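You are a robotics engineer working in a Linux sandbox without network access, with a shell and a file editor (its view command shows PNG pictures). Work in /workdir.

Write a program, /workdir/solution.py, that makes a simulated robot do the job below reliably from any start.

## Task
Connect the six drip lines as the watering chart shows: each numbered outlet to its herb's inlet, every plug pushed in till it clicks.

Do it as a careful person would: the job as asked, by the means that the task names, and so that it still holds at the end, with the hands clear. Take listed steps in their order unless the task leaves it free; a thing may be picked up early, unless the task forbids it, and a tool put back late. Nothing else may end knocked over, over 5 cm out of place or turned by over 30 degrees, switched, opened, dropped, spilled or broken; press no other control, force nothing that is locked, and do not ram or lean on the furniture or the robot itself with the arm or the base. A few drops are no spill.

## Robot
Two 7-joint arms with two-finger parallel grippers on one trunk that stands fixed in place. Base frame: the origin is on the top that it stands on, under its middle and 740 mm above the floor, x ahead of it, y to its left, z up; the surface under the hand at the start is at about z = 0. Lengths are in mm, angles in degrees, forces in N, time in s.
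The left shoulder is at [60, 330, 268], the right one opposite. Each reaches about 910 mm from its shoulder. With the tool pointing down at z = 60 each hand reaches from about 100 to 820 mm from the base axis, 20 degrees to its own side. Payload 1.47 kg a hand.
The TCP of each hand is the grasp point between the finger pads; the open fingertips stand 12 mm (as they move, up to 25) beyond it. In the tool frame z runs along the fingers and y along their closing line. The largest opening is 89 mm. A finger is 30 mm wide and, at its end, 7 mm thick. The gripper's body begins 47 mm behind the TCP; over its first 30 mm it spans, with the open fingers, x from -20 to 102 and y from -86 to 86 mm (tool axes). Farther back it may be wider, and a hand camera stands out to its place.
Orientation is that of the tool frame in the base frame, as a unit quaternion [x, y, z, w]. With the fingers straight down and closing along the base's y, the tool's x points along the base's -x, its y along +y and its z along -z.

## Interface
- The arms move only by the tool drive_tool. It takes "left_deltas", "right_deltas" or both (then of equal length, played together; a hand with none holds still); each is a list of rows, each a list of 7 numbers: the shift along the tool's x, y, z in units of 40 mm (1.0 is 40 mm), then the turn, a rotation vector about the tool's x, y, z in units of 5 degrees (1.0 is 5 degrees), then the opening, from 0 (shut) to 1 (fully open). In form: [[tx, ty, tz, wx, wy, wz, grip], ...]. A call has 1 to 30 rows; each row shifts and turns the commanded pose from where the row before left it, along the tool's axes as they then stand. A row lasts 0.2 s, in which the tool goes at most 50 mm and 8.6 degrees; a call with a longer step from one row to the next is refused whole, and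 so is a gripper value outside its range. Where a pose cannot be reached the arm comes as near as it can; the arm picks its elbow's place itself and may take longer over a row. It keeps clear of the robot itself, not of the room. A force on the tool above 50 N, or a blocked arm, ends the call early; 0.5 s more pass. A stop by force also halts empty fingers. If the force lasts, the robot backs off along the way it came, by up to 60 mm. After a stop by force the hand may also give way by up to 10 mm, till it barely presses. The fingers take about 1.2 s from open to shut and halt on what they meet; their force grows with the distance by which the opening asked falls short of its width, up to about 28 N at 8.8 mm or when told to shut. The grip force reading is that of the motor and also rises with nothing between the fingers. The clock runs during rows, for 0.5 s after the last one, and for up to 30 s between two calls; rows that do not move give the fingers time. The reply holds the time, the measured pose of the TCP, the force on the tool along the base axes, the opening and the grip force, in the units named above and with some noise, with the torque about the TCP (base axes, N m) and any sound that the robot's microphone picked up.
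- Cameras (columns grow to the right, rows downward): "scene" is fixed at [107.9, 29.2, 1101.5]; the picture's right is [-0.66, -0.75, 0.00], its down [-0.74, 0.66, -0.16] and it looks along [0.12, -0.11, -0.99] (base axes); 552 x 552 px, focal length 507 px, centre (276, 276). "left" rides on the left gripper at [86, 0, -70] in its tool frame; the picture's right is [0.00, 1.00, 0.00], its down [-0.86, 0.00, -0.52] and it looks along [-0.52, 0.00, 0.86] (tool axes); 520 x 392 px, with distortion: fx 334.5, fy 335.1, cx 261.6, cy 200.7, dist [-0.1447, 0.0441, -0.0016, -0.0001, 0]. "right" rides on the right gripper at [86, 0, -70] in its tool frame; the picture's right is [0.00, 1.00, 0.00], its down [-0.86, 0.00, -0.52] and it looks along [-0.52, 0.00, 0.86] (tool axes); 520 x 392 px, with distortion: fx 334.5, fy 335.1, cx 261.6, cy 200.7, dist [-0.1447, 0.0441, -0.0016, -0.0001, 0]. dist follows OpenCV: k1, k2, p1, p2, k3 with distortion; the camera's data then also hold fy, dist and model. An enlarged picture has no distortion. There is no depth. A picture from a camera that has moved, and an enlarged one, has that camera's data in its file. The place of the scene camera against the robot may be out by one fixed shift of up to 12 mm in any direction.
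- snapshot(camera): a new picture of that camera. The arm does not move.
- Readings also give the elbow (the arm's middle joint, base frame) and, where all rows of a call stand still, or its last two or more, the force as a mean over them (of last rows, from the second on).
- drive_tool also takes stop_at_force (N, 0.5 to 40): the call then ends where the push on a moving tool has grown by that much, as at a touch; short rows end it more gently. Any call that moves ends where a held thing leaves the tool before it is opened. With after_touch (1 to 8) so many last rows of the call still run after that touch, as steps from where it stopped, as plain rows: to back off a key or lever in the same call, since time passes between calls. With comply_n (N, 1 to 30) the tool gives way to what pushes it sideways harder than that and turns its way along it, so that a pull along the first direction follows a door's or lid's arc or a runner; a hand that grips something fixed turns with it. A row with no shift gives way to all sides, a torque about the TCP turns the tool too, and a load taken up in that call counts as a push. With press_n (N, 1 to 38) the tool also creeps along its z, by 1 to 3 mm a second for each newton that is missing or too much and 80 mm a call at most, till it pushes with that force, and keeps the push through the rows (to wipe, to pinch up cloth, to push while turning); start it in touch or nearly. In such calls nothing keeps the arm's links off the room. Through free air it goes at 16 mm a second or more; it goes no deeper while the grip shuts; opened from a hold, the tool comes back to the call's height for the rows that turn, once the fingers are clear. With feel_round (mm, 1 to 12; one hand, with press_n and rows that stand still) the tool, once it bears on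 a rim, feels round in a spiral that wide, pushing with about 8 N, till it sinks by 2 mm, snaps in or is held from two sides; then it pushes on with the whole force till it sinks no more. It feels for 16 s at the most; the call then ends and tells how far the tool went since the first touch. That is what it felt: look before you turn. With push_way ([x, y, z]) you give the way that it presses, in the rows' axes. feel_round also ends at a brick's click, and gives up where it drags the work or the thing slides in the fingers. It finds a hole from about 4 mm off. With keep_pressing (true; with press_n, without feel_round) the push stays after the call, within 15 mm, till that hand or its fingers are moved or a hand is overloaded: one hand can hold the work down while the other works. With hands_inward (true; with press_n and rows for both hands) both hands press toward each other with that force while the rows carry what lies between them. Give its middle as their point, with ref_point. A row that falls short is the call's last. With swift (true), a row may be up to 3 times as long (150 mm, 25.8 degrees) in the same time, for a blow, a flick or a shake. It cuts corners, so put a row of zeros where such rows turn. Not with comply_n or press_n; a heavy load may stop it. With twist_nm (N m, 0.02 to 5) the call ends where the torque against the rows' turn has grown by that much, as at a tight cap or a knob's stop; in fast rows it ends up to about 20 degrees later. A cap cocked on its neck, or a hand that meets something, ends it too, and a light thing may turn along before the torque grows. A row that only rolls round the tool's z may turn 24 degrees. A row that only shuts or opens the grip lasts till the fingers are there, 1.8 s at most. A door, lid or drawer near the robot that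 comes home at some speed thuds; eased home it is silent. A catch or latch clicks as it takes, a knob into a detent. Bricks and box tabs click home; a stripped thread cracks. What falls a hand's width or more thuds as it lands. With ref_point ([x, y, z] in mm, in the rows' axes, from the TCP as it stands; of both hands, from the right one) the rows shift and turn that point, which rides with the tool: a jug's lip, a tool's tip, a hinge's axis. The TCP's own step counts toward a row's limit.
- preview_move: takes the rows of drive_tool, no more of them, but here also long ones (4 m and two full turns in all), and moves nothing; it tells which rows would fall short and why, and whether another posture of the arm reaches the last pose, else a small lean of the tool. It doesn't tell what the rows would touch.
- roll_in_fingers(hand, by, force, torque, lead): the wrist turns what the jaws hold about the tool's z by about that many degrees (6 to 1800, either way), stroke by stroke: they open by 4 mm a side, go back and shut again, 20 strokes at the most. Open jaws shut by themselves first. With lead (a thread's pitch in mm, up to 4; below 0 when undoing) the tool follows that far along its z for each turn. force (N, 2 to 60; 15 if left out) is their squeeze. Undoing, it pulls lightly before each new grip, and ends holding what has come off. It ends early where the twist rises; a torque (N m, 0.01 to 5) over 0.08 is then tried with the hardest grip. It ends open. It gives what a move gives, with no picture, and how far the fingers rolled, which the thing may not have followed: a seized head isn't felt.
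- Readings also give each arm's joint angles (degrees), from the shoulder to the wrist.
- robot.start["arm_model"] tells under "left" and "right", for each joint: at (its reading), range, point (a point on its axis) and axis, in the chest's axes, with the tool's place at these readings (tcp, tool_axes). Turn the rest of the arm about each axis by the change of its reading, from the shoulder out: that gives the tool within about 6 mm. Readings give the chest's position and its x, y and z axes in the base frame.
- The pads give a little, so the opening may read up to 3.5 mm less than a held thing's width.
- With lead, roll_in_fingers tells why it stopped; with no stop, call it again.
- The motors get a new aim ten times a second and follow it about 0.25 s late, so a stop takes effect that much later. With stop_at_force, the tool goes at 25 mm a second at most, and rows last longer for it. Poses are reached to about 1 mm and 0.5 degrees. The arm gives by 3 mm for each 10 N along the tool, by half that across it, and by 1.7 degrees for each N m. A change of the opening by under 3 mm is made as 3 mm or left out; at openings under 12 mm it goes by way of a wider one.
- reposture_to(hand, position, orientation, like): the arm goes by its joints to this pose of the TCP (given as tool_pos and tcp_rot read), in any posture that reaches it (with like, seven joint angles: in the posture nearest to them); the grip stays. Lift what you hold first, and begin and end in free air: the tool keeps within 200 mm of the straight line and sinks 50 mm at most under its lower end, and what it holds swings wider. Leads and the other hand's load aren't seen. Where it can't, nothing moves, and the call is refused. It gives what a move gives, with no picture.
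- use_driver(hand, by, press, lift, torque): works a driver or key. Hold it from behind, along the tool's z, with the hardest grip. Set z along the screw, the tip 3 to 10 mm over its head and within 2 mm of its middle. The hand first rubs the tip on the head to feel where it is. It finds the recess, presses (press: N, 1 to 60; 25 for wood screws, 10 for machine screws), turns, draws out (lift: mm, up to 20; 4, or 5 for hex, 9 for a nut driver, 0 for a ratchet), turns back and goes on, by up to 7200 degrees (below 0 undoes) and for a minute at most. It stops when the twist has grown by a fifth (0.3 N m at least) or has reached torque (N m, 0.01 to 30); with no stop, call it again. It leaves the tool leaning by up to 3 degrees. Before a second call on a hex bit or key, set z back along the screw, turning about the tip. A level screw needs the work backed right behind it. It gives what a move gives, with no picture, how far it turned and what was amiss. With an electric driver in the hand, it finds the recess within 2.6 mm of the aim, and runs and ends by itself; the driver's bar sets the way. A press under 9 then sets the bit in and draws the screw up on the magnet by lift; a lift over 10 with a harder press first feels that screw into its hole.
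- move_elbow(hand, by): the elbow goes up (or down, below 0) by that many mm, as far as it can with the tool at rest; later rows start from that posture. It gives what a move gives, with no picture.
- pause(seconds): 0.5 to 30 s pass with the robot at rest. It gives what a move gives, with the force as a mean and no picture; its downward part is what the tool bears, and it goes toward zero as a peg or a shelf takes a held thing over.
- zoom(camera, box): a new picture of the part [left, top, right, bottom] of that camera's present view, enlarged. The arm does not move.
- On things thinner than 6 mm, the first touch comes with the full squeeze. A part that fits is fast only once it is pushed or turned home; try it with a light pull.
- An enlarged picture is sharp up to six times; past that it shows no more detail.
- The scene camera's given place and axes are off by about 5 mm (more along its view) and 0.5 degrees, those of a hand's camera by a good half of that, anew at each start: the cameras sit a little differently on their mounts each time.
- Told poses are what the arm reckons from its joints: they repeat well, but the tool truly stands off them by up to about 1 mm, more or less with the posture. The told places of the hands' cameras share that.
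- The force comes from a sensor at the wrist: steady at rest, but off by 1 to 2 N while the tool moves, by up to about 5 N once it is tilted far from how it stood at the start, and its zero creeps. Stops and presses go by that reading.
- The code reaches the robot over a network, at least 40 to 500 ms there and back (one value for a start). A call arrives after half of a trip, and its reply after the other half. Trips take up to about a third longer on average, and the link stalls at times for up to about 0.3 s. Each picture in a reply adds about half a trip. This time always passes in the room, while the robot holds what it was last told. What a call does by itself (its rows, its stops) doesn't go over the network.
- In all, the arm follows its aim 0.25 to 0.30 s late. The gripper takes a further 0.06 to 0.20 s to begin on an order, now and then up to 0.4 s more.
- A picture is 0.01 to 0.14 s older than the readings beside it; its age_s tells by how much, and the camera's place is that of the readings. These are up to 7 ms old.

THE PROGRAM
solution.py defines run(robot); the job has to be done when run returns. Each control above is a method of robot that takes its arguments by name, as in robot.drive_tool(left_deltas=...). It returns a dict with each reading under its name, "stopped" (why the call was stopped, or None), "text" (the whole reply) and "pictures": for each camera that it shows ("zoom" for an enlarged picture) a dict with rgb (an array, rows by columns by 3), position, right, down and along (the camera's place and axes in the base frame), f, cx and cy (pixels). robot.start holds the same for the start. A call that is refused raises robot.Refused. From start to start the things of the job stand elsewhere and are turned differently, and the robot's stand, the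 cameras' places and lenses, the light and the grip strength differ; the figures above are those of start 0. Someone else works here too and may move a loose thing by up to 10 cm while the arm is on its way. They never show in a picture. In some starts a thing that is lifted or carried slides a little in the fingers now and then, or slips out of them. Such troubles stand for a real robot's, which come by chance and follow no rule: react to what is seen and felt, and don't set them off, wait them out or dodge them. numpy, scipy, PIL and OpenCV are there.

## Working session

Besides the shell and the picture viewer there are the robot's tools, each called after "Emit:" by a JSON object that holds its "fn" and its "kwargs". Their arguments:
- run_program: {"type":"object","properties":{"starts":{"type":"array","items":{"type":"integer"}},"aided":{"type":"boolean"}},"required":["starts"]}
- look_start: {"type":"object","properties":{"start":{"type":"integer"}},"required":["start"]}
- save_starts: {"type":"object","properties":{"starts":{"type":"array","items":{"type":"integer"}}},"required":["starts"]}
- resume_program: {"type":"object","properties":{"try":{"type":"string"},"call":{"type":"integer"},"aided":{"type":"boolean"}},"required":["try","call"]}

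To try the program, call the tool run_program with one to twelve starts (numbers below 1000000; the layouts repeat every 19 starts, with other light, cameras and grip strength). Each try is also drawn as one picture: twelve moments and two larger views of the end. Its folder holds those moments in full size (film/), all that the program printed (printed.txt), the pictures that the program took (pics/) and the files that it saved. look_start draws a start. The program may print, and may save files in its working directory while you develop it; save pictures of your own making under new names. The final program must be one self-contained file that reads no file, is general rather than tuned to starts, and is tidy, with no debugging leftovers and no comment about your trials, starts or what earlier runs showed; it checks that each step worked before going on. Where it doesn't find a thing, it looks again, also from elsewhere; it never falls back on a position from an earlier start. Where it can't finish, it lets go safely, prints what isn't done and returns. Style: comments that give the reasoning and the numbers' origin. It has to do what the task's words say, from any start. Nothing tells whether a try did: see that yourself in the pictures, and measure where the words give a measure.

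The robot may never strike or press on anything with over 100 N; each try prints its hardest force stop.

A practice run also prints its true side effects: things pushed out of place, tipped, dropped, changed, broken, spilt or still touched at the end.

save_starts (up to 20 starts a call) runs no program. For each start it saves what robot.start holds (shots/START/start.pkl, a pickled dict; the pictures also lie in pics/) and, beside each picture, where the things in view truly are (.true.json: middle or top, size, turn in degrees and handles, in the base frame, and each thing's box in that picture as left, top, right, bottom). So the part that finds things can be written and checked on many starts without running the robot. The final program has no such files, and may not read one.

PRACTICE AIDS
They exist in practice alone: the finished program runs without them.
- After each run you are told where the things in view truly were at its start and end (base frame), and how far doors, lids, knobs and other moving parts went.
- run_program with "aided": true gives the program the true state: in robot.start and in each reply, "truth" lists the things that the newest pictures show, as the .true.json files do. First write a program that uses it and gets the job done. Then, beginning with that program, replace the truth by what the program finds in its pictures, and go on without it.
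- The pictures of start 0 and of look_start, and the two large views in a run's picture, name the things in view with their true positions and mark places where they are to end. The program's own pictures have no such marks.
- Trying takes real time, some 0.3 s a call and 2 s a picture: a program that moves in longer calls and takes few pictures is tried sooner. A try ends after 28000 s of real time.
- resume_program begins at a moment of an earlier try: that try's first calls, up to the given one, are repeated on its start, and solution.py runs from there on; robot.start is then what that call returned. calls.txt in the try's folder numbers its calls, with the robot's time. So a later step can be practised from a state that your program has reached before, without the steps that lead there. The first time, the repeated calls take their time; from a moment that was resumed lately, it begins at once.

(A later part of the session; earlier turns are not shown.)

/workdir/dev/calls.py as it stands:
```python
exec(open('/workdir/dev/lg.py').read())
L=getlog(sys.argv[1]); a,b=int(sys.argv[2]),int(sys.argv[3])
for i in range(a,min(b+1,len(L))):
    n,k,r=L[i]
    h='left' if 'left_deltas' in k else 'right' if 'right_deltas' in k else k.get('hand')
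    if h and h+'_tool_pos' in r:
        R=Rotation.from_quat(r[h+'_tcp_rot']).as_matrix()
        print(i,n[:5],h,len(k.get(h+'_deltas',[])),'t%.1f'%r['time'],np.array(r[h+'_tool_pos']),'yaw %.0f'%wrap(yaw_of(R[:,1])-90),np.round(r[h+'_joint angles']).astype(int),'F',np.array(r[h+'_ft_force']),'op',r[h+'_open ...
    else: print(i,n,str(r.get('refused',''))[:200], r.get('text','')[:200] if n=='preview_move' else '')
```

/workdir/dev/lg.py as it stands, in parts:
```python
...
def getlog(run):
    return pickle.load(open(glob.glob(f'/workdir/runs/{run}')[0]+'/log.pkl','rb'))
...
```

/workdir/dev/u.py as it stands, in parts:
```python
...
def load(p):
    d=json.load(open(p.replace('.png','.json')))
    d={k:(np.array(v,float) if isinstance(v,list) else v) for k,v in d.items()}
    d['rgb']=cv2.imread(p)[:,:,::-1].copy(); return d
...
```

```bash
cd /workdir && awk -F'[][]' '$2>=304 && $2<=352' runs/044_start157/printed.txt | cut -c1-200; python3 dev/calls.py 044_start157 312 352 | cut -c1-190; ls runs/044_start157/pics | awk -F_ '$1>=0' | sed -n 1,5p; cat dev/multi.py
```

```text
[304] loose -1 r(218,-499|-87 0.99 6) o(346,-153|80 0.57 6) b(235,-428|-104 0.99 0) w(279,-570|-55 0.91 0)
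[304]    burden blue on red -1
[304] STEP t=583 connect red [216. 109.   9.] ('outlet 6 from the left', 'left', False) 0 7.0
[307] close [216.3 109.7  10.5] yaw 90.0 pitch -0.7 roll 0.2 clarity 3.16 true [ 0.7  1.3 -1.5] tilt 90
[310] pick [216.2 110.2   9.2] yaw 89.9 pitch -0.1 roll 0.1 clarity 3.40 lean 0 [ 37.7 -14.2  22.  161.4   3.2  37.7 -33.7] true [ 0.8  0.8 -0.2] tilt 90
[312]    down [ 0.9  0.4 -0.2] [ 0.5 -0.1  0. ] True
[314] shut 16.0 [0.1 1.3 5.9] 28.9 None
[318] ring [-0.6 -0.5  1.3] clarity 2.31 [  44.3   49.7   26.4   76.8  -31.3   57.2 -101. ]
[318] in hand [ 1.3  0.2 -0.4] tip [ 1.3  0.5 -0.3] yaw 0.7 pitch 0.3 roll 2.9 clarity 2.09 opening 16.0 true [0.2 0.  0.2] tilt 90
[320] entered 3.5 [ 3.5 -0.3 -0.7] [-2.3  0.9  0.2] False
[320]    push 3.5 [-2.7  0.8  0.4] [-0.2  0.4 -0.1] [ 3.5 -0.3 -0.7]
[321]    push 3.7 [-4.8  2.1  0.3] [-0.3  0.2 -0.2] [ 3.7 -0.1 -0.8]
[322]    push 4.1 [-7.7  3.1  1.3] [-0.1 -0.   0.3] [ 4.1  0.  -1. ]
[323]    push 4.2 [-10.6   4.2   2.6] [ 0.1  0.3 -0.1] [ 4.2  0.2 -0.9]
[324] clicked False depth 6.1 [ 6.1  0.4 -0.8] [-3.  -1.5 -1.2]
[327] lodged? [-6.4  3.5 -0.5]
[330] seated? outlet 6 from the left red [-6.5  2.4  3.3] clarity 3.33 gap 5.2 7.4 edge 1.7
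[332] touched [ 4.5 -0.6  0.2] [-0.5  0.2 -0.6] True
[333] wiped [  4.   -0.  -41.9] [ 0.1  0.6 -0.3] False
[335] behind [-51.5   0.6  15.2] 9.1 [1.  0.4 0.1]
[335]    press [-51.5   0.6  15.2] 9.1 [0. 0. 0.]
[336]    press [-49.8  -0.1  15.8] 9.1 [-0.5 -0.5  0. ]
[337]    press [-46.4  -0.   15.6] 9.1 [-0.7 -0.6 -0.6]
[338]    press [-43.9  -0.3  15.1] 9.1 [-1.1 -0.1 -0.6]
[339]    press [-41.4   0.3  15.1] 9.1 [-0.1 -0.6 -0.6]
[340]    press [-39.4  -0.1  15. ] 9.1 [-0.9 -0.5 -0.4]
[341]    press [-36.5  -0.4  15. ] 9.1 [-0.1 -0.4 -0.8]
[342]    press [-34.4  -1.   14.2] 9.1 [-0.6 -0.5 -0.6]
[343]    press [-31.4  -1.1  14.4] 9.1 [-0.5 -0.6 -0.4]
[344]    press [-29.   -1.1  14.1] 9.1 [-0.6 -0.6 -0.5]
[345]    press [-26.7  -0.9  13.8] 9.1 [-1.  -0.4 -0.3]
[346]    press [-24.1  -1.   13.7] 9.1 [-0.6 -0.4 -0.6]
[347]    press [-21.2  -1.1  13.9] 9.1 [-0.7 -0.4 -0.5]
[348]    press [-19.5  -1.5  13.9] 9.1 [-0.8 -0.6 -0.3]
[348] back [-19.5  -1.5  13.9] 9.1 [ 0.2 -0.2 -0.2]
[351] Trying again: the red plug did not stay in outlet 6 from the left.
[351] settle left False [  42.3   54.5   29.5   60.6  -25.1   70.6 -110.7] [239.1 133.  401.1]
312 drive left 9 t600.0 [217.1  97.5  28.9] yaw 90 [ 35  -6  23 162  -2  30 -30] F [ 0.5 -0.1  0. ] op 20.7  stopped in row 9 (left hand): the force on the tool changed by as much as was ask
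313 drive left 1 t600.9 [217.1  97.5  28.9] yaw 90 [ 35  -6  23 162  -2  29 -30] F [-1.1  2.3  6.2] op 20.7  
314 drive left 1 t602.2 [217.5  97.   28.9] yaw 90 [ 35  -6  23 162  -2  29 -30] F [0.1 1.3 5.9] op 16.0  
315 drive left 5 t604.0 [216.6  97.6  79.8] yaw 90 [ 38 -18  22 161   4  42 -35] F [ 0.2 -0.9 -0.6] op 16.0  
316 drive left 19 t619.5 [ 342.5 -249.4   82.1] yaw 0 [ 46  44  28  83 -31  57 -97] F [ 0.2  0.1 -0.4] op 16.0  
317 drive left 5 t621.2 [ 386.3 -249.2   61.9] yaw 0 [  44   50   26   77  -31   57 -101] F [ 0.4  0.1 -0.2] op 16.0  
318 zoom  
319 drive left 1 t622.6 [ 392.5 -249.8   62.4] yaw -1 [  44   50   27   76  -31   58 -103] F [ 0.4 -0.1  0.1] op 16.0  
320 drive left 6 t624.5 [ 402.1 -250.4   62.4] yaw -1 [  44   52   26   72  -31   59 -104] F [-2.3  0.9  0.2] op 16.0  
321 drive left 2 t625.6 [ 402.2 -250.3   62.1] yaw -0 [  44   52   26   73  -31   59 -104] F [-4.4  2.2  0.1] op 16.0  
322 drive left 2 t626.7 [ 402.5 -249.7   61.8] yaw -1 [  44   52   26   73  -31   59 -104] F [-7.3  3.2  1.1] op 16.0  
323 drive left 2 t627.9 [ 402.7 -249.8   62.1] yaw -1 [  44   52   27   73  -31   59 -104] F [-10.2   4.3   2.4] op 16.0  
324 drive left 1 t628.8 [ 404.5 -249.3   62.1] yaw -1 [  43   52   27   74  -31   58 -104] F [-2.6 -1.4 -1.4] op 16.0  
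325 drive left 1 t629.7 [ 404.6 -248.7   62.4] yaw -1 [  43   51   27   74  -31   57 -104] F [-0.8 -6.4 -4.2] op 16.0  
326 drive left 1 t630.6 [ 404.4 -249.8   62.2] yaw -0 [  44   52   26   73  -31   59 -104] F [-4.   3.5  0.8] op 16.0  
327 drive left 1 t631.5 [ 404.4 -249.4   62.2] yaw -1 [  43   52   27   74  -31   58 -104] F [-2.5 -0.5 -1.3] op 16.0  
328 drive left 1 t633.2 [ 407.  -248.    63.1] yaw -1 [  43   51   26   74  -31   57 -104] F [ 0.2  0.3 -0.6] op 20.3  
329 drive left 4 t634.8 [ 401.  -247.7  112.7] yaw -1 [  43   47   28   74  -30   62 -105] F [ 0.6 -0.4 -0.7] op 20.3  
330 zoom  
331 drive left 3 t637.1 [ 414.4 -250.2   94.5] yaw 0 [  46   47   24   75  -36   58 -100] F [ 0.2  0.7 -0.7] op 20.3  
332 drive left 11 t639.5 [ 419.2 -250.5   93.9] yaw 0 [  46   48   24   74  -36   58 -100] F [-0.5  0.2 -0.6] op 20.3  stopped in row 9 (left hand): the force on the tool changed by as much 
333 drive left 10 t642.2 [ 418.7 -249.9   51.8] yaw 0 [ 46  51  22  76 -38  54 -98] F [ 0.1  0.6 -0.3] op 20.3  
334 drive left 21 t647.1 [ 386.6 -249.4   58.5] yaw 0 [  42   54   29   71  -26   62 -106] F [1.1 0.1 0.5] op 20.3  
335 drive left 1 t648.3 [ 386.4 -249.3   57.8] yaw -0 [  42   54   29   71  -26   62 -106] F [1.  0.4 0.1] op 9.1  
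336 drive left 2 t649.4 [ 388.1 -250.    58.4] yaw -0 [  42   54   29   70  -26   62 -107] F [ 0.5 -0.1  0.1] op 9.1  
337 drive left 2 t650.5 [ 391.5 -249.9   58.2] yaw 0 [  42   54   29   70  -26   62 -107] F [ 0.3 -0.2 -0.5] op 9.1  
338 drive left 2 t651.6 [ 394.  -250.2   57.7] yaw -0 [  42   54   29   70  -27   62 -107] F [-0.1  0.3 -0.5] op 9.1  
339 drive left 2 t652.8 [ 396.5 -249.6   57.7] yaw 0 [  42   55   29   68  -27   63 -107] F [ 0.9 -0.2 -0.5] op 9.1  
340 drive left 2 t653.9 [ 398.5 -250.    57.6] yaw 0 [  42   55   29   68  -26   63 -108] F [ 0.1 -0.1 -0.3] op 9.1  
341 drive left 2 t655.0 [ 401.4 -250.3   57.6] yaw 0 [  42   56   29   68  -26   63 -108] F [ 0.9  0.  -0.7] op 9.1  
342 drive left 2 t656.2 [ 403.5 -250.9   56.8] yaw 0 [  42   56   29   67  -26   64 -108] F [ 0.4 -0.1 -0.5] op 9.1  
343 drive left 2 t657.4 [ 406.5 -251.    57. ] yaw -0 [  42   56   29   67  -27   63 -108] F [ 0.5 -0.2 -0.3] op 9.1  
344 drive left 2 t658.5 [ 408.9 -251.    56.7] yaw 0 [  42   56   29   66  -26   64 -109] F [ 0.4 -0.2 -0.4] op 9.1  
345 drive left 2 t659.6 [ 411.2 -250.8   56.4] yaw 0 [  42   57   29   65  -26   64 -109] F [ 0.   0.  -0.2] op 9.1  
346 drive left 2 t660.7 [ 413.8 -250.9   56.3] yaw 0 [  42   57   29   64  -26   64 -109] F [ 0.4  0.  -0.5] op 9.1  
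347 drive left 2 t661.8 [ 416.7 -251.    56.5] yaw 0 [  42   58   28   64  -26   65 -110] F [ 0.3  0.  -0.4] op 9.1  
348 drive left 2 t663.0 [ 418.4 -251.4   56.5] yaw 0 [  42   58   28   63  -26   65 -110] F [ 0.2 -0.2 -0.2] op 9.1  
349 drive left 1 t664.3 [ 418.4 -251.5   56.3] yaw 0 [  42   58   28   63  -26   65 -110] F [ 0.4 -0.3 -0.3] op 21.3  
350 drive left 4 t665.8 [ 418.8 -251.1  106.1] yaw 0 [  42   54   30   61  -25   71 -111] F [ 0.3 -0.2 -0.4] op 21.3  
351 zoom  
352 drive left 22 t672.7 [280.8 403.  333.3] yaw 90 [ -10  -49   -5  138   -4   90 -103] F [ 0.2  0.  -0.4] op 88.7  
000_left.json
000_left.png
000_right.json
000_right.png
000_scene.json
# dev/multi.py cols RUN:call ...
exec(open('/workdir/dev/lg.py').read())
cols=int(sys.argv[1]); ims=[]; C={}
for a in sys.argv[2:]:
    r,i=a.split(':'); i=int(i); L=C[r]=C.get(r) or getlog(r)
    while not L[i][2].get('pictures'): i-=1
    im=cv2.resize(np.ascontiguousarray(pic(L[i])['rgb'][::-1,::-1]),(440,332)); cv2.putText(im,f'{r} {i}',(3,14),0,0.5,(255,0,255),1); ims.append(im)
save('a.png',grid(ims,cols))
```

```bash
cd /workdir && python3 dev/multi.py 3 044_start157:318 044_start157:330 044_start157:351 && awk '/def push_on/,/def set_opening/' src/c_motion.py | head -60; for d in runs/0{39,43,44}_start*; do grep -B7 "lodged" $d/printed.txt | grep -E "push|clicked|lodged|felt" | cut -c1-100 | tail -5 | sed "s|^|${d#runs/} |"; done | head -90
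```

```text
    def push_on(self, way, axes, rest):
        """One more short step of a push. Under load the arm bends sideways too, which this steers against."""
        load = self.force - rest
        return self.drive((self.position + 2.5 * way + (load - load @ way * way) * GIVE, axes), step=2)

    def ease(self, rest):
        """Give way till the hand feels about that force, so that nothing springs as the fingers open."""
        for _ in range(3):
            load = self.force - rest
            if np.linalg.norm(load) < 5:
                break
            self.shift(load * GIVE, step=5)

    def arm_line(self, pose):
        """From the arm's foot to under its wrist."""
        return at_height(pose[0] - WRIST * pose[1][:, 2] - self.foot, 0)

    def twist(self, pose, folded, near=None):
        """The last joint's angle at a pose with the elbow up, counted within half a turn of near.

        With that joint at 0 the camera looks toward the arm's foot, or about away
        from it if the wrist is folded.
        """
        near = MID_TWIST[folded] if near is None else near
        yaw = yaw_of(pose[1][:, 1]) - 90 - yaw_of(self.arm_line(pose))
        return near + wrap(self.side * yaw + (20 if folded else -180) - near)

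    def turning(self, start, goal, folded, twist=None):
        """The change of yaw from start to goal, taken the way round that keeps the last joint off its stop."""
        return (wrap(yaw_of(self.arm_line(goal)) - yaw_of(self.arm_line(start)))
                + self.side * (self.twist(goal, folded) - self.twist(start, folded, twist)))

    def sweep(self, start, goal, twist=None):
        """Poses that lead from start to goal, less than half a turn apart."""
        angle = self.turning(start, goal, self.folded, twist)
        parts = int(abs(angle) // 150) + 1
        return [(start[0] + (goal[0] - start[0]) * t, about_z(angle * t) @ start[1])
                for t in np.arange(1, parts) / parts] + [goal]

    def effort(self, start, goal, folded):
        """A cost for carrying something from start to goal in one posture; infinite if it is out of reach."""
        spans = [np.linalg.norm(self.arm_line(pose)) for pose in (start, goal)]
        twists = [self.twist(pose, folded) for pose in (start, goal)]
        near, far = REACH[folded]
        if not all(near < span < (far if abs(twist) < 170 else 400) for span, twist in zip(spans, twists)):
            return np.inf
        # The other arm stands in the way from about 200 mm beyond the middle, and round its foot.
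        if self.side * start[0][1] < -200 or np.linalg.norm(start[0] - self.foot * [1, -1, 1]) < 220:
            return np.inf
        # Looking at the start takes some more twist, and the hand must keep off the arm's own foot.
        outline = start[0] + HAND_CORNERS @ start[1].T - self.foot
        if abs(twists[0] - MID_TWIST[folded]) > 162 or np.linalg.norm(outline[:, :2], axis=1).min() < 72:
            return np.inf
        return abs(self.turning(start, goal, folded)) / 90 + spans[0] / 60 + spans[1] / 200 + folded

    def travel(self, goal):
        """Bring the empty hand about to a pose, by way of the free lane between the arms' feet and the rig."""
        if self.is_at(goal):
            return
        here, axes = self.pose
039_start120 [466]    push 9.0 [-20.7  -0.5   6.4] [-0.1  0.4 -0.2] [ 9.  -0.4 -2.6]
039_start120 [467]    push 9.1 [-24.    0.2   6.4] [ 0.2  0.6 -0. ] [ 9.1 -0.3 -2.5]
039_start120 [468]    push 9.2 [-26.    1.8   4.1] [ 0.3  0.6 -0.1] [ 9.2 -0.3 -2.5]
039_start120 [470] clicked False depth 9.2 [ 9.2 -0.3 -2. ] [-4.6 -0.4 -4.3]
039_start120 [473] lodged? [-4.1  4.6 -0.5]
039_start133 [609]    push 8.3 [-23.5  -0.8   0.1] [-0.2  0.4 -0.2] [ 8.3  0.1 -4.8]
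039_start133 [610]    push 9.0 [-25.   -1.4  -2. ] [-0.   0.2  0.4] [ 9.   0.  -5.9]
039_start133 [611]    push 10.5 [-26.1  -1.5  -3.7] [ 0.1  0.3 -0.2] [10.5 -0.  -7.5]
039_start133 [613] clicked False depth 10.1 [10.1 -0.7 -0.4] [-5.3  0.7 -0.7]
039_start133 [616] lodged? [-3.4  0.3 -3.3]
043_start152 [691]    push 9.4 [-22.7  -0.9   1.7] [0.2 0.5 0.3] [ 9.4 -0.1 -2.9]
043_start152 [692]    push 10.9 [-25.4  -1.1   1.2] [ 0.1  0.4 -0.2] [10.9 -0.2 -2.9]
043_start152 [693]    push 12.0 [-27.8   0.5   1.6] [-0.5  0.3 -0.1] [12.  -0.1 -2.9]
043_start152 [696] clicked False depth 12.0 [12.1 -0.3 -2.3] [-4.9 -0.6 -3.6]
043_start152 [699] lodged? [-3.1  2.9 -0. ]
043_start154 [773]    push 9.4 [-22.3  -0.9   5.6] [-0.2  0.4 -0.1] [ 9.4 -0.3 -0.4]
043_start154 [774]    push 10.3 [-25.2  -0.5   5.8] [ 0.3  0.4 -0. ] [10.3 -0.5 -0.2]
043_start154 [775]    push 10.8 [-27.7   0.8   5.6] [-0.1  0.2  0. ] [10.8 -0.2 -0.4]
043_start154 [778] clicked False depth 10.5 [10.5 -0.7  2.5] [ 0.9 -1.2 -9.8]
043_start154 [781] lodged? [-4.1  4.4  0.6]
043_start156 [443]    push 9.4 [-19.2   1.3   0.1] [-0.4  0.3  0.1] [ 9.4 -0.3 -3.4]
043_start156 [444]    push 9.4 [-25.    0.4   4.4] [0.  0.4 0.5] [ 9.4 -0.5 -3.4]
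043_start156 [445]    push 9.9 [-27.1   0.    3.1] [ 0.1  0.3 -0.2] [ 9.9 -0.1 -3.7]
043_start156 [448] clicked False depth 9.9 [ 9.9 -0.2 -1.6] [-4.9 -0.4 -5.5]
043_start156 [451] lodged? [-4.3  4.8  0.3]
043_start157 [452]    push 8.6 [-25.3  -0.5   3.9] [-0.1  0.6  0.1] [ 8.7 -0.8 -5.1]
043_start157 [453]    push 9.0 [-25.6  -0.4   0.8] [ 0.   0.3 -0. ] [ 9.  -0.7 -5.2]
043_start157 [454]    push 10.7 [-26.8   0.    0. ] [ 0.2 -0.  -0.1] [10.7 -0.9 -5.1]
043_start157 [456] clicked False depth 11.2 [11.2 -0.9 -0.7] [-3.4 -0.6 -3.7]
043_start157 [459] lodged? [-5.3  2.5  0.3]
043_start160 [572]    push 9.6 [-20.1  -1.2   2.7] [-0.2  0.1  0.2] [ 9.6 -0.6 -1.5]
043_start160 [573]    push 9.9 [-23.7  -0.1   2.6] [-0.2  0.4  0. ] [ 9.9 -0.5 -1.8]
043_start160 [574]    push 11.0 [-26.2   1.1   2.4] [ 0.2  0.5 -0.1] [11.  -0.2 -1.5]
043_start160 [576] clicked False depth 11.7 [11.7 -0.1  0.4] [-3.9 -1.  -4.1]
043_start160 [579] lodged? [-3.8  3.7 -0.6]
043_start164 [351]    push 6.4 [-19.    0.4   3.6] [ 0.2  0.5 -0.3] [ 6.4 -0.5 -3.2]
043_start164 [352]    push 6.7 [-22.6  -0.3   5.6] [ 0.   0.4 -0. ] [ 6.7 -0.  -3. ]
043_start164 [353]    push 6.8 [-27.5   0.4   7. ] [-0.1  0.2 -0.1] [ 6.8 -0.1 -2.9]
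043_start164 [355] clicked False depth 6.8 [ 6.8 -0.7 -1.3] [-5.8  0.6 -2.7]
043_start164 [358] lodged? [-5.3  3.5  0.5]
043_start167 [589]    push 11.3 [-15.3   0.6  -0.8] [ 0.3  0.5 -0.2] [11.3 -0.1 -4.2]
043_start167 [590]    push 11.8 [-19.5   0.2   1. ] [-0.2  0.4 -0. ] [11.8  0.1 -4.5]
043_start167 [591]    push 12.1 [-26.    0.3   5. ] [0.5 0.6 0.4] [12.1 -0.2 -4.7]
043_start167 [594] clicked False depth 12.1 [12.1 -0.  -3.7] [-5.  -1.4 -5.3]
043_start167 [597] lodged? [-5.   4.  -0.4]
044_start129 [456]    push 5.7 [-17.3  -1.9   2.2] [-0.   0.4 -0.3] [ 5.7 -1.  -0.2]
044_start129 [457]    push 5.7 [-22.6  -0.4   1.6] [-0.4  0.4 -0.2] [ 5.7 -0.9 -0.2]
044_start129 [458]    push 5.8 [-28.6   0.6   2.2] [ 0.2  0.2 -0.1] [ 5.8 -1.  -0.1]
044_start129 [459] clicked False depth 5.9 [ 5.9 -2.6  2.6] [-2.2  0.  -1.1]
044_start129 [462] lodged? [-1.6  0.2 -1.6]
044_start131 [739]    push 8.9 [-18.1   0.1   3.1] [-0.   0.1 -0.1] [ 8.9 -0.2 -1.3]
044_start131 [740]    push 9.0 [-21.6   1.2   1.8] [-0.   0.4 -0.1] [ 9.  -0.3 -1.3]
044_start131 [741]    push 10.1 [-27.   1.   3.] [0.1 0.6 0.1] [10.1 -0.3 -1.6]
044_start131 [743] clicked False depth 10.1 [10.1 -0.3 -0.9] [-4.3 -0.5 -3.5]
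044_start131 [746] lodged? [-5.1  4.  -0.4]
044_start153 [754]    push 10.7 [-25.1   0.5   2.5] [0.2 0.4 0. ] [10.7  0.3 -2.9]
044_start153 [755]    push 12.1 [-25.9  -0.9   0.1] [-0.4 -0.1 -0.1] [12.1  0.6 -2.7]
044_start153 [756]    push 14.3 [-26.7  -0.1   0.8] [ 0.3 -0.1  0.1] [14.3  0.4 -2.9]
044_start153 [758] clicked False depth 14.2 [14.2  0.4  1.3] [-7.   0.6 -1.6]
044_start153 [761] lodged? [-2.5  4.9  0.7]
044_start154 [870]    push 3.1 [-5.4 -0.2  2.9] [-0.2  0.1 -0. ] [ 3.1 -0.4 -0.7]
044_start154 [871]    push 3.2 [-12.5   1.4   7.8] [ 0.3  0.1 -0.3] [ 3.2 -0.4 -0.7]
044_start154 [873] clicked False depth 5.8 [ 5.8 -0.7 -0.4] [-3.1  0.7  0.5]
044_start154 [876] lodged? [-4.2  4.8 -1. ]
044_start157 [507]    push 10.3 [-15.9   0.4   1.7] [ 0.   0.7 -0.1] [10.3 -0.5 -1.1]
044_start157 [508]    push 10.3 [-21.2   0.    3.1] [-0.2  0.7  0.1] [10.3 -0.6 -1.1]
044_start157 [509]    push 10.8 [-26.3   0.7   2.2] [-0.2 -0.   0.2] [10.8 -0.6 -0.7]
044_start157 [511] clicked False depth 11.0 [11.  -0.7 -0.1] [-3.7 -1.5 -3.3]
044_start157 [514] lodged? [-5.9  2.8 -2.3]
```

View /workdir/pics/a.png

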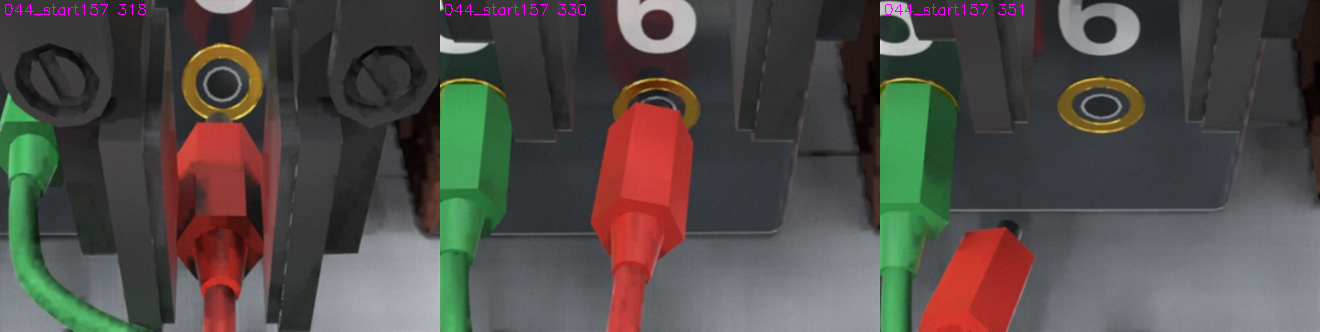

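```bash
cd /workdir && python3 - <<'E'
import pickle,cv2,numpy as np
P=pickle.load(open('runs/044_start157/plans.pkl','rb'))
rows=[]
for c in (360,658):
    h=[]
    for s in (1,-1):
        i,_,_,j=[p for p in P if p[1]==s and p[0]<=c][-1]
        im=np.transpose(cv2.imdecode(j,1),(1,0,2))[::-1,::-1,::-1][:330,:620]; h.append(im)
    rows.append(np.hstack(h))
cv2.imwrite('pics/a.png',np.vstack(rows))
E
cat src/f_plug.py | sed -n '/class Plan/,$p'
```

```text
class Plan:
    """Pictures from one place, redrawn as seen from above in squares of 1 mm, with a mask for each colour.

    The boxes, from x = front on, are left out: the planters have nearly the orange line's colour.
    White is sought a little farther, since that line lies next to them and may get pushed up to them.
    """

    def __init__(self, views, low, high, z, front):
        self.view, self.z = views[0], z
        self.corner = np.round(low[:2])
        x, y = np.meshgrid(np.arange(self.corner[0], high[0]), np.arange(self.corner[1], high[1]))
        self.points = np.stack([x, y, np.full_like(x, z)], -1)
        seen = np.array([view.sees(self.points) for view in views])
        beyond = x - self.view.onto(front * heading(0), z)[0]
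        self.seen = seen.any(0) & (beyond < 6)
        rgb = balanced(np.choose(seen.argmax(0)[..., None],
                                 [sample(blur(view.rgb, 0.6), view.project(self.points)) for view in views]))
        self.rgb = rgb  #DBG
        hue, purity, light = cv2.split(cv2.cvtColor(rgb, cv2.COLOR_RGB2HSV))
        nearest = np.argmin([np.abs(wrap(hue - h)) for h in HUES.values()], 0)
        chroma = purity * light
        vivid = (purity > 0.2) & (chroma > np.maximum(28, 0.4 * cv2.dilate(chroma, np.ones((5, 5))))) & (beyond < 0)
        masks = {}
        for i, colour in enumerate(HUES):
            mask = vivid & (nearest == i)
            # A glint bleaches a plug's top face: light gaps belong to a colour where it is thicker than a line.
            closed = cv2.morphologyEx(np.uint8(mask), cv2.MORPH_CLOSE, np.ones((9, 9)))
            thick = cv2.morphologyEx(closed, cv2.MORPH_OPEN, disc(5)) > 0
            masks[colour] = mask | (thick & ~vivid & (light > blur(light, 3)))
        self.masks = {colour: np.float32(mask & self.seen) for colour, mask in masks.items()}
        # White is what is narrow and clearly lighter than the ground around it. This mask is
        # graded, or a strip of light table would break up into pieces that look like plugs.
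        pale = np.uint8(np.clip(rgb.min(2), 0, 255))
        ground = np.maximum(cv2.morphologyEx(blur(pale, 1.5), cv2.MORPH_OPEN, np.ones((25, 25))),
                            cv2.medianBlur(pale, 51))
        whiteness = np.interp((pale - ground) / np.maximum(255 - ground, 40), [0.18, 0.45], [0, 1])
        self.masks["white"] = np.float32(whiteness * (self.seen & (purity < 0.2) & ~np.any(list(masks.values()), 0)))
        self.taken = np.max(list(self.masks.values()), 0).round()

    def others(self, colour):
        return self.taken - self.masks[colour].round()

    def at(self, image, points):
        return sample(image, points[..., :2] - self.corner)

    def share(self, mask, centres, axes, along, aside):
        """How much of a grid of points, laid out about each centre and axis, lies in the mask."""
        a, b = (np.ravel(v)[:, None] for v in np.meshgrid(along, aside))
        axes = np.reshape(axes, (-1, 1, 3))
        return self.at(mask, np.reshape(centres, (-1, 1, 3)) + a * axes + b * np.cross(UP, axes)).mean(1)

    def plugs(self, colour):
        """Thick pieces of one colour that end on one side and go on thinly on the other."""
        # Where another line parts this colour it may be hiding it, which counts for a good half.
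        closed = cv2.morphologyEx(self.masks[colour], cv2.MORPH_CLOSE, disc(8))
        mask = np.maximum(self.masks[colour], 0.6 * closed * cv2.dilate(self.others(colour), disc(2)))
        thick = cv2.distanceTransform(np.uint8(mask.round()), cv2.DIST_L2, 3)
        spots = self.points[(thick > 5) & (thick < 13) & (thick > cv2.dilate(thick, np.ones((5, 5))) - 1)]
        if not len(spots):
            return []
        ways = np.array([heading(yaw) for yaw in range(0, 360, 8)])
        centres, axes = np.repeat(spots, len(ways), 0), np.tile(ways, (len(spots), 1))
        soft = blur(mask, 1.0)

        def share(along, aside):
            return self.share(soft, centres, axes, along, aside)

        fit = (share([-11, -6, 0, 6, 11], [-5.5, 0, 5.5]) + 0.5 * share([-17, -21, -25], [0]) - 0.5
               - 0.6 * share([17, 21, 25], [-3, 0, 3]) - 0.4 * share([-17, -21, -25], [-7.5, 7.5])
               - 0.4 * share([-9, 0, 9], [-12, 12]))
        found = []
        while fit.max() > 0.5:
            best = fit.argmax()
            found.append(Plug(colour, centres[best], axes[best], clarity=float(fit[best])))
            fit[np.linalg.norm(centres - centres[best], axis=1) < 24] = 0
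        return found

    def obstacle(self, soles, plug, plugs):
        """How tall the thing is that the fingers' soles would land on beside one of the plugs; 0 if there is none."""
        heights = 2 * LINE_RADIUS * (self.at(self.taken, soles) > 0.7)
        for other in plugs:
            along, aside, _ = ((soles - other.centre) @ about_z(other.yaw)).T
            body = (np.abs(along + 2) < BODY_HALF + 5) & (np.abs(aside) < BODY_RADIUS + 4)
            # The dark nose is in no mask.
            nose = (np.abs(along - BODY_HALF - NOSE / 2) < NOSE / 2) & (np.abs(aside) < 2.5)
            heights[nose | body & (self.at(self.masks[other.colour], soles) > 0.7)] = 14 * (other is not plug)
        return np.percentile(heights * (MAT + heights > soles[:, 2]), 97)

    def cover(self, plug, length):
        """How far back from its tip, within that length, a plug is crossed by other lines; 0 if it is not."""
        back = np.arange(1, length)
        return back[self.at(self.others(plug.colour), plug.tip - back[:, None] * plug.axis) > 0.5].max(initial=0)

    def follow(self, colour, start, farthest, gap=10):
        """How far along its line from start each square of a colour is, over gaps where other lines cross it.

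        Infinite off the line and beyond farthest.
        """
        own = self.masks[colour].round()
        line = cv2.dilate(own, disc(gap // 2))
        reached = line * (np.linalg.norm(self.points[..., :2] - start[:2], axis=-1) < 6)
        distance = np.zeros_like(own)
        for _ in range(0, farthest, 3):
            distance += 3 * (reached == 0)
            reached = line * cv2.dilate(reached, disc(3))
        return np.where(own * reached > 0, distance, np.inf)

    def end_of(self, distance):
        """The last point of a line as it was followed."""
        found = np.isfinite(distance)
        return self.points.reshape(-1, 3)[np.where(found, distance, -1).argmax()]

    def burden(self, plug, plugs):
        """The one of the plugs whose loose end lies across this plug's line, and would be scooped up with it."""
        bare = self.follow(plug.colour, plug.centre, 210, gap=2)
        if not ((bare > 200) & np.isfinite(bare)).any():
            crossing = np.linalg.norm(self.points - self.end_of(bare), axis=-1) < 20
            for other in plugs:
                if other.colour != plug.colour and self.follow(other.colour, other.centre, 180)[crossing].min() < 180:
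                    return other
        return None

    def holds_on_line(self, plug, start, farthest):
        """Where the fingers fit round a plug's line, not far along it from start: (place, way to start), best first."""
        own, distance = self.masks[plug.colour].round(), self.follow(plug.colour, start, farthest + 20)
        # Spread a little to the sides, so that it can be read next to the line too.
        distance = ndimage.minimum_filter(np.minimum(distance, farthest + 20), 9)
        # The fingers, 30 mm wide, have to come down behind the boot.
        behind = np.linalg.norm(self.points - plug.centre, axis=-1) > BODY_HALF + BOOT + 20
        spots = self.points[(blur(own, 1.5) > 0.85) & behind & (distance <= farthest)]
        if not len(spots):
            return []
        ways = np.array([heading(yaw) for yaw in range(0, 180, 6)])
        centres, axes = np.repeat(spots, len(ways), 0), np.tile(ways, (len(spots), 1))
        straight = self.share(blur(own, 1.5), centres, axes, np.arange(-15, 16, 3), [-1.5, 1.5])
        blocked = self.share(self.taken, centres, axes, np.arange(-18, 19, 3), np.outer([1, -1], [7, 11, 14.5]))
        axes *= np.where(self.at(distance, centres + 9 * axes) > self.at(distance, centres - 9 * axes), -1, 1)[:, None]
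        cost = self.at(distance, centres) / 200 - straight + 10 * blocked
        return [(centres[i], axes[i]) for i in np.argsort(cost) if straight[i] > 0.7 and blocked[i] < 0.01]


def prism(poses):
    """Corners (n, 2 ends, 6, 3) and face normals (n, 8, 3) of plug bodies at (x, y, z, yaw, pitch, roll)."""
    frames = Rotation.from_euler("ZYX", poses[:, 3:] * [1, -1, 1], degrees=True).as_matrix()
    radial = spokes(heading(0), np.arange(0, 360, 30))
    ends = np.array([[-1.0, 0, 0], [1.0, 0, 0]])
    corners = BODY_HALF * ends[:, None] + BODY_RADIUS * radial[::2]
    return (poses[:, None, None, :3] + np.einsum("nij,ekj->neki", frames, corners),
            np.einsum("nij,kj->nki", frames, np.vstack([radial[1::2], ends])))


def edge_match(view, image, gap, tint, poses):
    """How well the edges of bodies at these poses lie on edges in the picture, with the tint inside."""
    k = np.arange(6)
    # Each of the 18 edges as its two corners and the two faces that meet in it.
    first, second = np.r_[k, k, k + 6], np.r_[k + 6, (k + 1) % 6, (k + 1) % 6 + 6]
    face_a, face_b = np.r_[k, k, k], np.r_[(k - 1) % 6, 0 * k + 6, 0 * k + 7]
    corners, normals = prism(poses)
    corners = corners.reshape(-1, 12, 3)
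    facing = (normals * unit(view.eye - corners[:, np.r_[k, 0, 6]])).sum(-1)
    # Faces fade out as they turn away, so that the score has no jumps.
    shown = np.clip(0.5 + 4 * facing, 0, 1)
    a, b = shown[:, face_a], shown[:, face_b]
    step, length = across(view, image, corners[:, first], corners[:, second], poses[:, None, :3], gap, 5)
    edge = np.maximum(a, b) * np.arcsinh(np.linalg.norm(step, axis=-1) / 10)
    outline = np.abs(a - b) * np.arcsinh(np.maximum(step @ tint, 0) / 10)
    return (length * (edge + outline)).sum(1) / (length * np.maximum(a, b)).sum(1)


def fit_plug(views, plug, spread):
    """The plug's pose in the pictures, sought within about spread (mm and degrees) of the given one."""
    tint = np.full(3, 1 / 3)
    if plug.colour in HUES:
        tint = unit(np.cos(np.radians(HUES[plug.colour] - np.array([0, 120, 240]))))
    guess, spread = np.array([*plug.centre, plug.yaw, plug.pitch, plug.roll]), np.array(spread, float)
    scales = [view.focal[0] / np.linalg.norm(plug.centre - view.eye) for view in views]
    # The body looks the same every 60 degrees, so two rolls cover all where the roll is open.
    fits = [(guess + [0, 0, 0, 0, 0, roll], 0) for roll in (0, 30) if roll < 3 * spread[5]]
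    # From blurred to sharp (mm).
    for gap, reach in ((1.4, 1.0), (0.6, 0.5), (0.22, 0.2)):
        images = [blur(view.rgb, max(0.8 * gap * scale, 0.6)) for view, scale in zip(views, scales)]

        def score(poses):
            match = [edge_match(view, image, max(gap * scale, 0.8), tint, poses)
                     for view, image, scale in zip(views, images, scales)]
            off = np.abs(poses - guess) / spread
            # A blurred picture says little about depth and pitch: there the guess counts for more.
            return np.mean(match, 0) - 0.02 * gap ** 2 * (off[:, :5] ** 2).sum(1) - np.maximum(off - 3, 0).sum(1)

        fits = [search(score, pose, spread * reach, rounds=6, count=240) for pose, _ in fits]
        if reach == 1.0:
            fits.append((guess, 0))    # in case that the blurred picture misled
    pose, clarity = max(fits, key=lambda fit: fit[1])
    axis = np.cos(np.radians(pose[4])) * heading(pose[3]) + np.sin(np.radians(pose[4])) * UP
    return replace(plug, centre=pose[:3], axis=axis, roll=(pose[5] + 30) % 60 - 30, clarity=clarity)
```

View /workdir/pics/a.png

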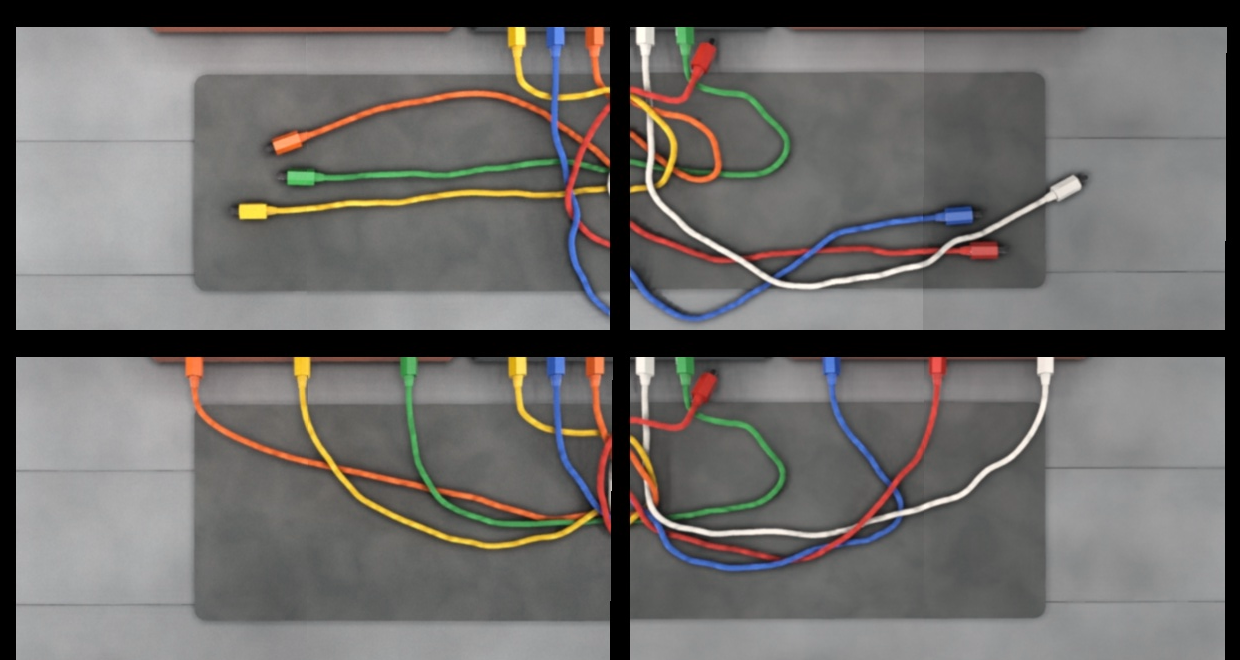

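```bash
cd /workdir && awk -F'[][]' '$2>=777 && $2<=824' runs/044_start154/printed.txt | grep -v loose | cut -c1-180; python3 dev/calls.py 044_start154 0 967 | grep -iE "above|overload|back" | cut -c1-260 | head
```

```text
[777] STEP t=1510 connect orange [254. 454.   9.] ('inlet 1 from the left', 'left', False) 0 7.0
[779] close [255.3 454.    8. ] yaw 89.7 pitch 0.2 roll -10.4 clarity 3.39 true [-1.3 -0.  -0. ] tilt 90
[782] pick [255.1 454.2   7.3] yaw 89.6 pitch 0.3 roll -10.2 clarity 3.54 lean 0 [ -0.8 -38.7 -36.7 177.4 -45.2  40.6 -86. ] true [-1.1 -0.2  0.7] tilt 90
[784]    down [ 0.4 -0.1  1.9] [0.6 0.  2. ] True
[786] shut 15.2 [ 0.5 -1.6  7.6] 29.0 None
[790] ring [-0.5 -0.2  0.6] clarity 1.64 [  51.4  -26.8  -77.4  157.1  -48.    31.8 -164. ]
[790] in hand [ 1.  -0.1  1.2] tip [ 0.2 -0.8  7.4] yaw -1.8 pitch 14.4 roll 27.8 clarity 2.26 opening 14.1 true [ 1.1  0.5 -0.3] tilt 105
[792] ring [ 0.1  0.2 -0.2] clarity 1.97 [  56.4  -25.   -80.1  154.6  -43.6   35.2 -164.1]
[792] in hand [ 0.4 -0.1 -0.3] tip [ 0.3 -0.2  0.2] yaw -0.2 pitch 1.1 roll 28.4 clarity 2.37 opening 14.1 true [ 0.6  0.7 -0.7] tilt 102
[795] laid [0.8 0.1 3.3] 14.1
[797] Trying again: the orange plug sits badly in the fingers.
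[804] STEP t=1563 connect orange [260. 461.   9.] ('inlet 1 from the left', 'left', True) 0 7.0
[805] settle left True [ 17.4 -54.1 -25.8 136.2 -20.5  94.3 -90. ] [-133.   413.9  478. ]
[807]    hop left [ 17. -54. -20. 138. -16.  94. -86.] [ 17. -54. -20. 138. -16.  94. -86.] [280. 402. 333.] 0
[808]    hop left [ 21. -52. -22. 136.  29.  47. -43.] [ 20. -52. -22. 136.  30.  48. -43.] [436. 293. 502.] 0
[809]    hop left [ 25. -50. -25. 135.  75.   0.   0.] [ 25. -50. -25. 135.  76.  -0.  -1.] [488. 455. 582.] 0
[810]    hop left [ 32. -43. -30. 130. 104. -28.  33.] [ 30. -43. -29. 130. 106. -27.  33.] [478. 529. 475.] 0
[811]    hop left [ 39. -37. -35. 125. 133. -55.  68.] [ 37. -36. -34. 125. 134. -54.  67.] [400. 500. 357.] 0
[812]    hop left [ 46. -30. -40. 120. 161. -83. 102.] [ 42. -29. -38. 120. 162. -82. 100.] [284. 401. 332.] 0
[814] close [260.4 460.    8.2] yaw 76.7 pitch -1.0 roll -4.2 clarity 3.43 true [-0.6  1.  -1.2] tilt 89
[817] pick [260.5 460.4   7. ] yaw 76.7 pitch -0.5 roll -4.4 clarity 3.60 lean 0 [ 52.7  -7.5 -67.8 152.8 152.3 -29.6  85.6] true [-0.8  0.6 -0. ] tilt 89
[819]    down [ 0.4 -0.9  1.7] [ 0.5 -0.7  2.2] True
[821] shut 16.1 [ 0.1 -1.4 12.4] 28.9 None
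[822] Trying again: the orange plug has slipped out of the fingers.
[824] settle left False [ 46.9 -17.  -55.3 154.1 145.8 -38.2  96.8] [ 52.  401.1 557.1]
```

```bash
cd /workdir && python3 dev/calls.py 044_start154 813 826 | cut -c1-260; cat dev/lg.py; python3 - <<'E'
exec(open('/workdir/dev/lg.py').read())
L=getlog('044_start154')
for i,l in enumerate(L):
    s=str(l[2].get('stopped'))
    if s!='None' and 'as much as was ask' not in s: print(i,l[0],s[:400])
print(L[822][1]); print(L[822][2]['text'][:900])
E
```

```text
813 drive left 9 t1582.5 [264.5 488.9 114.6] yaw 80 [ 50 -18 -73 143 151 -45  78] F [0.6 0.1 1. ] op 21.1  
814 zoom  
815 preview_move  every row is in reach
816 drive left 2 t1587.3 [257.4 447.6  59.9] yaw 77 [ 53  -8 -68 153 152 -30  86] F [0.8 0.3 0.9] op 21.1  
817 zoom  
818 drive left 2 t1589.7 [257.4 447.7  44.9] yaw 77 [ 77  -6 -93 153 153 -26  85] F [0.6 0.2 0.7] op 21.1  
819 drive left 9 t1592.3 [257.9 446.9  28.7] yaw 77 [  91   -9 -104  155  142  -24   98] F [ 0.5 -0.7  2.2] op 21.1  stopped in row 9 (left hand): the force on the tool changed by as much as was asked; the commanded pose now li
820 drive left 1 t1593.6 [258.2 447.1  28.5] yaw 77 [  92  -10 -105  154  141  -25   99] F [-0.9 -0.6 10.3] op 21.1  
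821 drive left 1 t1595.3 [259.2 447.1  28.9] yaw 77 [  92  -10 -105  155  142  -25   99] F [ 0.1 -1.4 12.4] op 16.1  
822 drive left 5 t1596.8 [259.8 439.4  37.4] yaw 77 [ 85  -6 -98 154 149 -25  93] F [ 1.1 -1.1  5.1] op 0.0  stopped in row 4 (left hand): the force on the tool passed its limit at 59 N (the readings are from after the 
823 drive left 1 t1598.7 [259.6 439.8  38.5] yaw 77 [ 85  -7 -98 154 149 -26  93] F [-0.6  0.6  4.8] op 21.1  
824 drive left 4 t1600.4 [256.6 433.9  87.3] yaw 77 [ 47 -17 -55 154 146 -38  97] F [0.4 0.1 0.6] op 20.9  
825 drive left 9 t1603.1 [279.3 402.5 331.9] yaw 90 [ 46 -30 -40 120 161 -84 102] F [0.5 0.5 0.3] op 88.9  
826 repos left 0 t1604.2 [282.8 400.8 331. ] yaw 90 [ 43 -29 -39 120 162 -82 100] F [0.2 0.3 0.7] op 88.9  
import pickle, glob, cv2, numpy as np, sys, os
np.set_printoptions(precision=1, suppress=True, linewidth=200)
for _f in sorted(glob.glob('/workdir/src/*.py')): exec(compile(open(_f).read(),_f,'exec'))
def getlog(run):
    return pickle.load(open(glob.glob(f'/workdir/runs/{run}')[0]+'/log.pkl','rb'))
def pic(entry):
    p=dict(list(entry[2]['pictures'].values())[0]); p['rgb']=cv2.imdecode(p['rgb'],1); return p
def save(name,rgb): cv2.imwrite('/workdir/pics/'+name,np.clip(rgb,0,255).astype(np.uint8)[:,:,::-1])
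def grid(ims,cols):
    ims=list(ims)
    while len(ims)%cols: ims.append(ims[0]*0)
    return np.vstack([np.hstack(ims[i:i+cols]) for i in range(0,len(ims),cols)])
def state_before(L,i):
    while 'left_tool_pos' not in L[i][2]: i-=1
    return L[i][2]
def draw_plug(view,plug,im=None,col=(255,0,255),S=1):
    im=cv2.resize(view.rgb,None,fx=S,fy=S,interpolation=cv2.INTER_CUBIC) if im is None else im
    c,n=prism(np.array([[*plug.centre,plug.yaw,plug.pitch,plug.roll]])); uv=(view.project(c[0])+0.5)*S-0.5
    L=lambda a,b: cv2.line(im,tuple(int(round(v)) for v in a),tuple(int(round(v)) for v in b),col,1)
    for k in range(6):
        if n[0,k]@(view.eye-c[0,0,k])>0:
            L(uv[0,k],uv[1,k]); L(uv[0,(k+1)%6],uv[1,(k+1)%6]); L(uv[1,k],uv[1,(k+1)%6])
        L(uv[0,k],uv[0,(k+1)%6])
    L((view.project(plug.centre+13*plug.axis)+.5)*S-.5,(view.project(plug.tip)+.5)*S-.5)
    return im
def plan_img(P):
    cols=dict(red=(255,0,0),orange=(255,128,0),yellow=(255,255,0),green=(0,200,0),blue=(0,80,255),white=(255,255,255))
    im=sum(P.masks[c][...,None]*np.float32(cols[c]) for c in cols)+40*P.seen[...,None]
    return np.ascontiguousarray(im,np.float32)
def middle(v,z=9):
    d=v.axes@np.r_[(v.size/2-v.centre)/v.focal,1]; return v.eye+d*(z-v.eye[2])/d[2]
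822 drive_tool stopped in row 4 (left hand): the force on the tool passed its limit at 59 N (the readings are from after the stop); the commanded pose is now the measured one
{'left_deltas': [[-0.008423, 2.5e-05, -0.074526, 0.0, 0.0, 0.0, 0.0], [0.35859, -0.000235, -0.166322, 0.0, 0.0, 0.0, 0.0], [-0.168168, 0.000225, -0.374924, 0.0, 0.0, 0.0, 0.0], [-0.168168, 0.000225, -0.374924, 0.0, 0.0, 0.0, 0.0], [-0.168168, 0.000225, -0.374924, 0.0, 0.0, 0.0, 0.0]]}
time: 1596.8
left_tool_pos: [259.8, 439.4, 37.4]
left_tcp_rot: [-0.618, 0.783, 0.037, 0.048]
left_ft_force: [1.1, -1.1, 5.1]
left_wrist_torque: [-0.03, -0.03, -0.03]
left_opening: 0.0
left_grip_force: 21.0
left_joint angles: [85.4, -6.5, -97.6, 154.2, 148.6, -25.0, 92.8]
left_elbow: [108.9, 374.0, 558.0]
right_tool_pos: [280.7, -402.3, 331.0]
right_tcp_rot: [0.707, 0.707, 0.005, -0.002]
right_ft_force: [1.4, 0.5, -1.0]
right_wrist_torque: [-0.05, 0.19, 0.01]
right_opening: 88.9
right_grip_force: 0.2
right_joint angles: [16.9, -53.9, -20.3, 138.1, -15.8, 93.6, -86.5]
right_elbow: [-133.0, -407.9, 480.1]
left joints allow a turn about the tool's z of: [310.0, -90.0]
chest position: [-0.2, 0.0, 267.8]
chest axes: [[1.0, 0.0, 0.0], [0.0, 1.0, 0.0001], [0.0, -0.0001, 1.0]]
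stops so far: 1, the hardest at 59 N
stopped in row 4 (left hand): the force on the tool passed its limit at 59 N (the re
```

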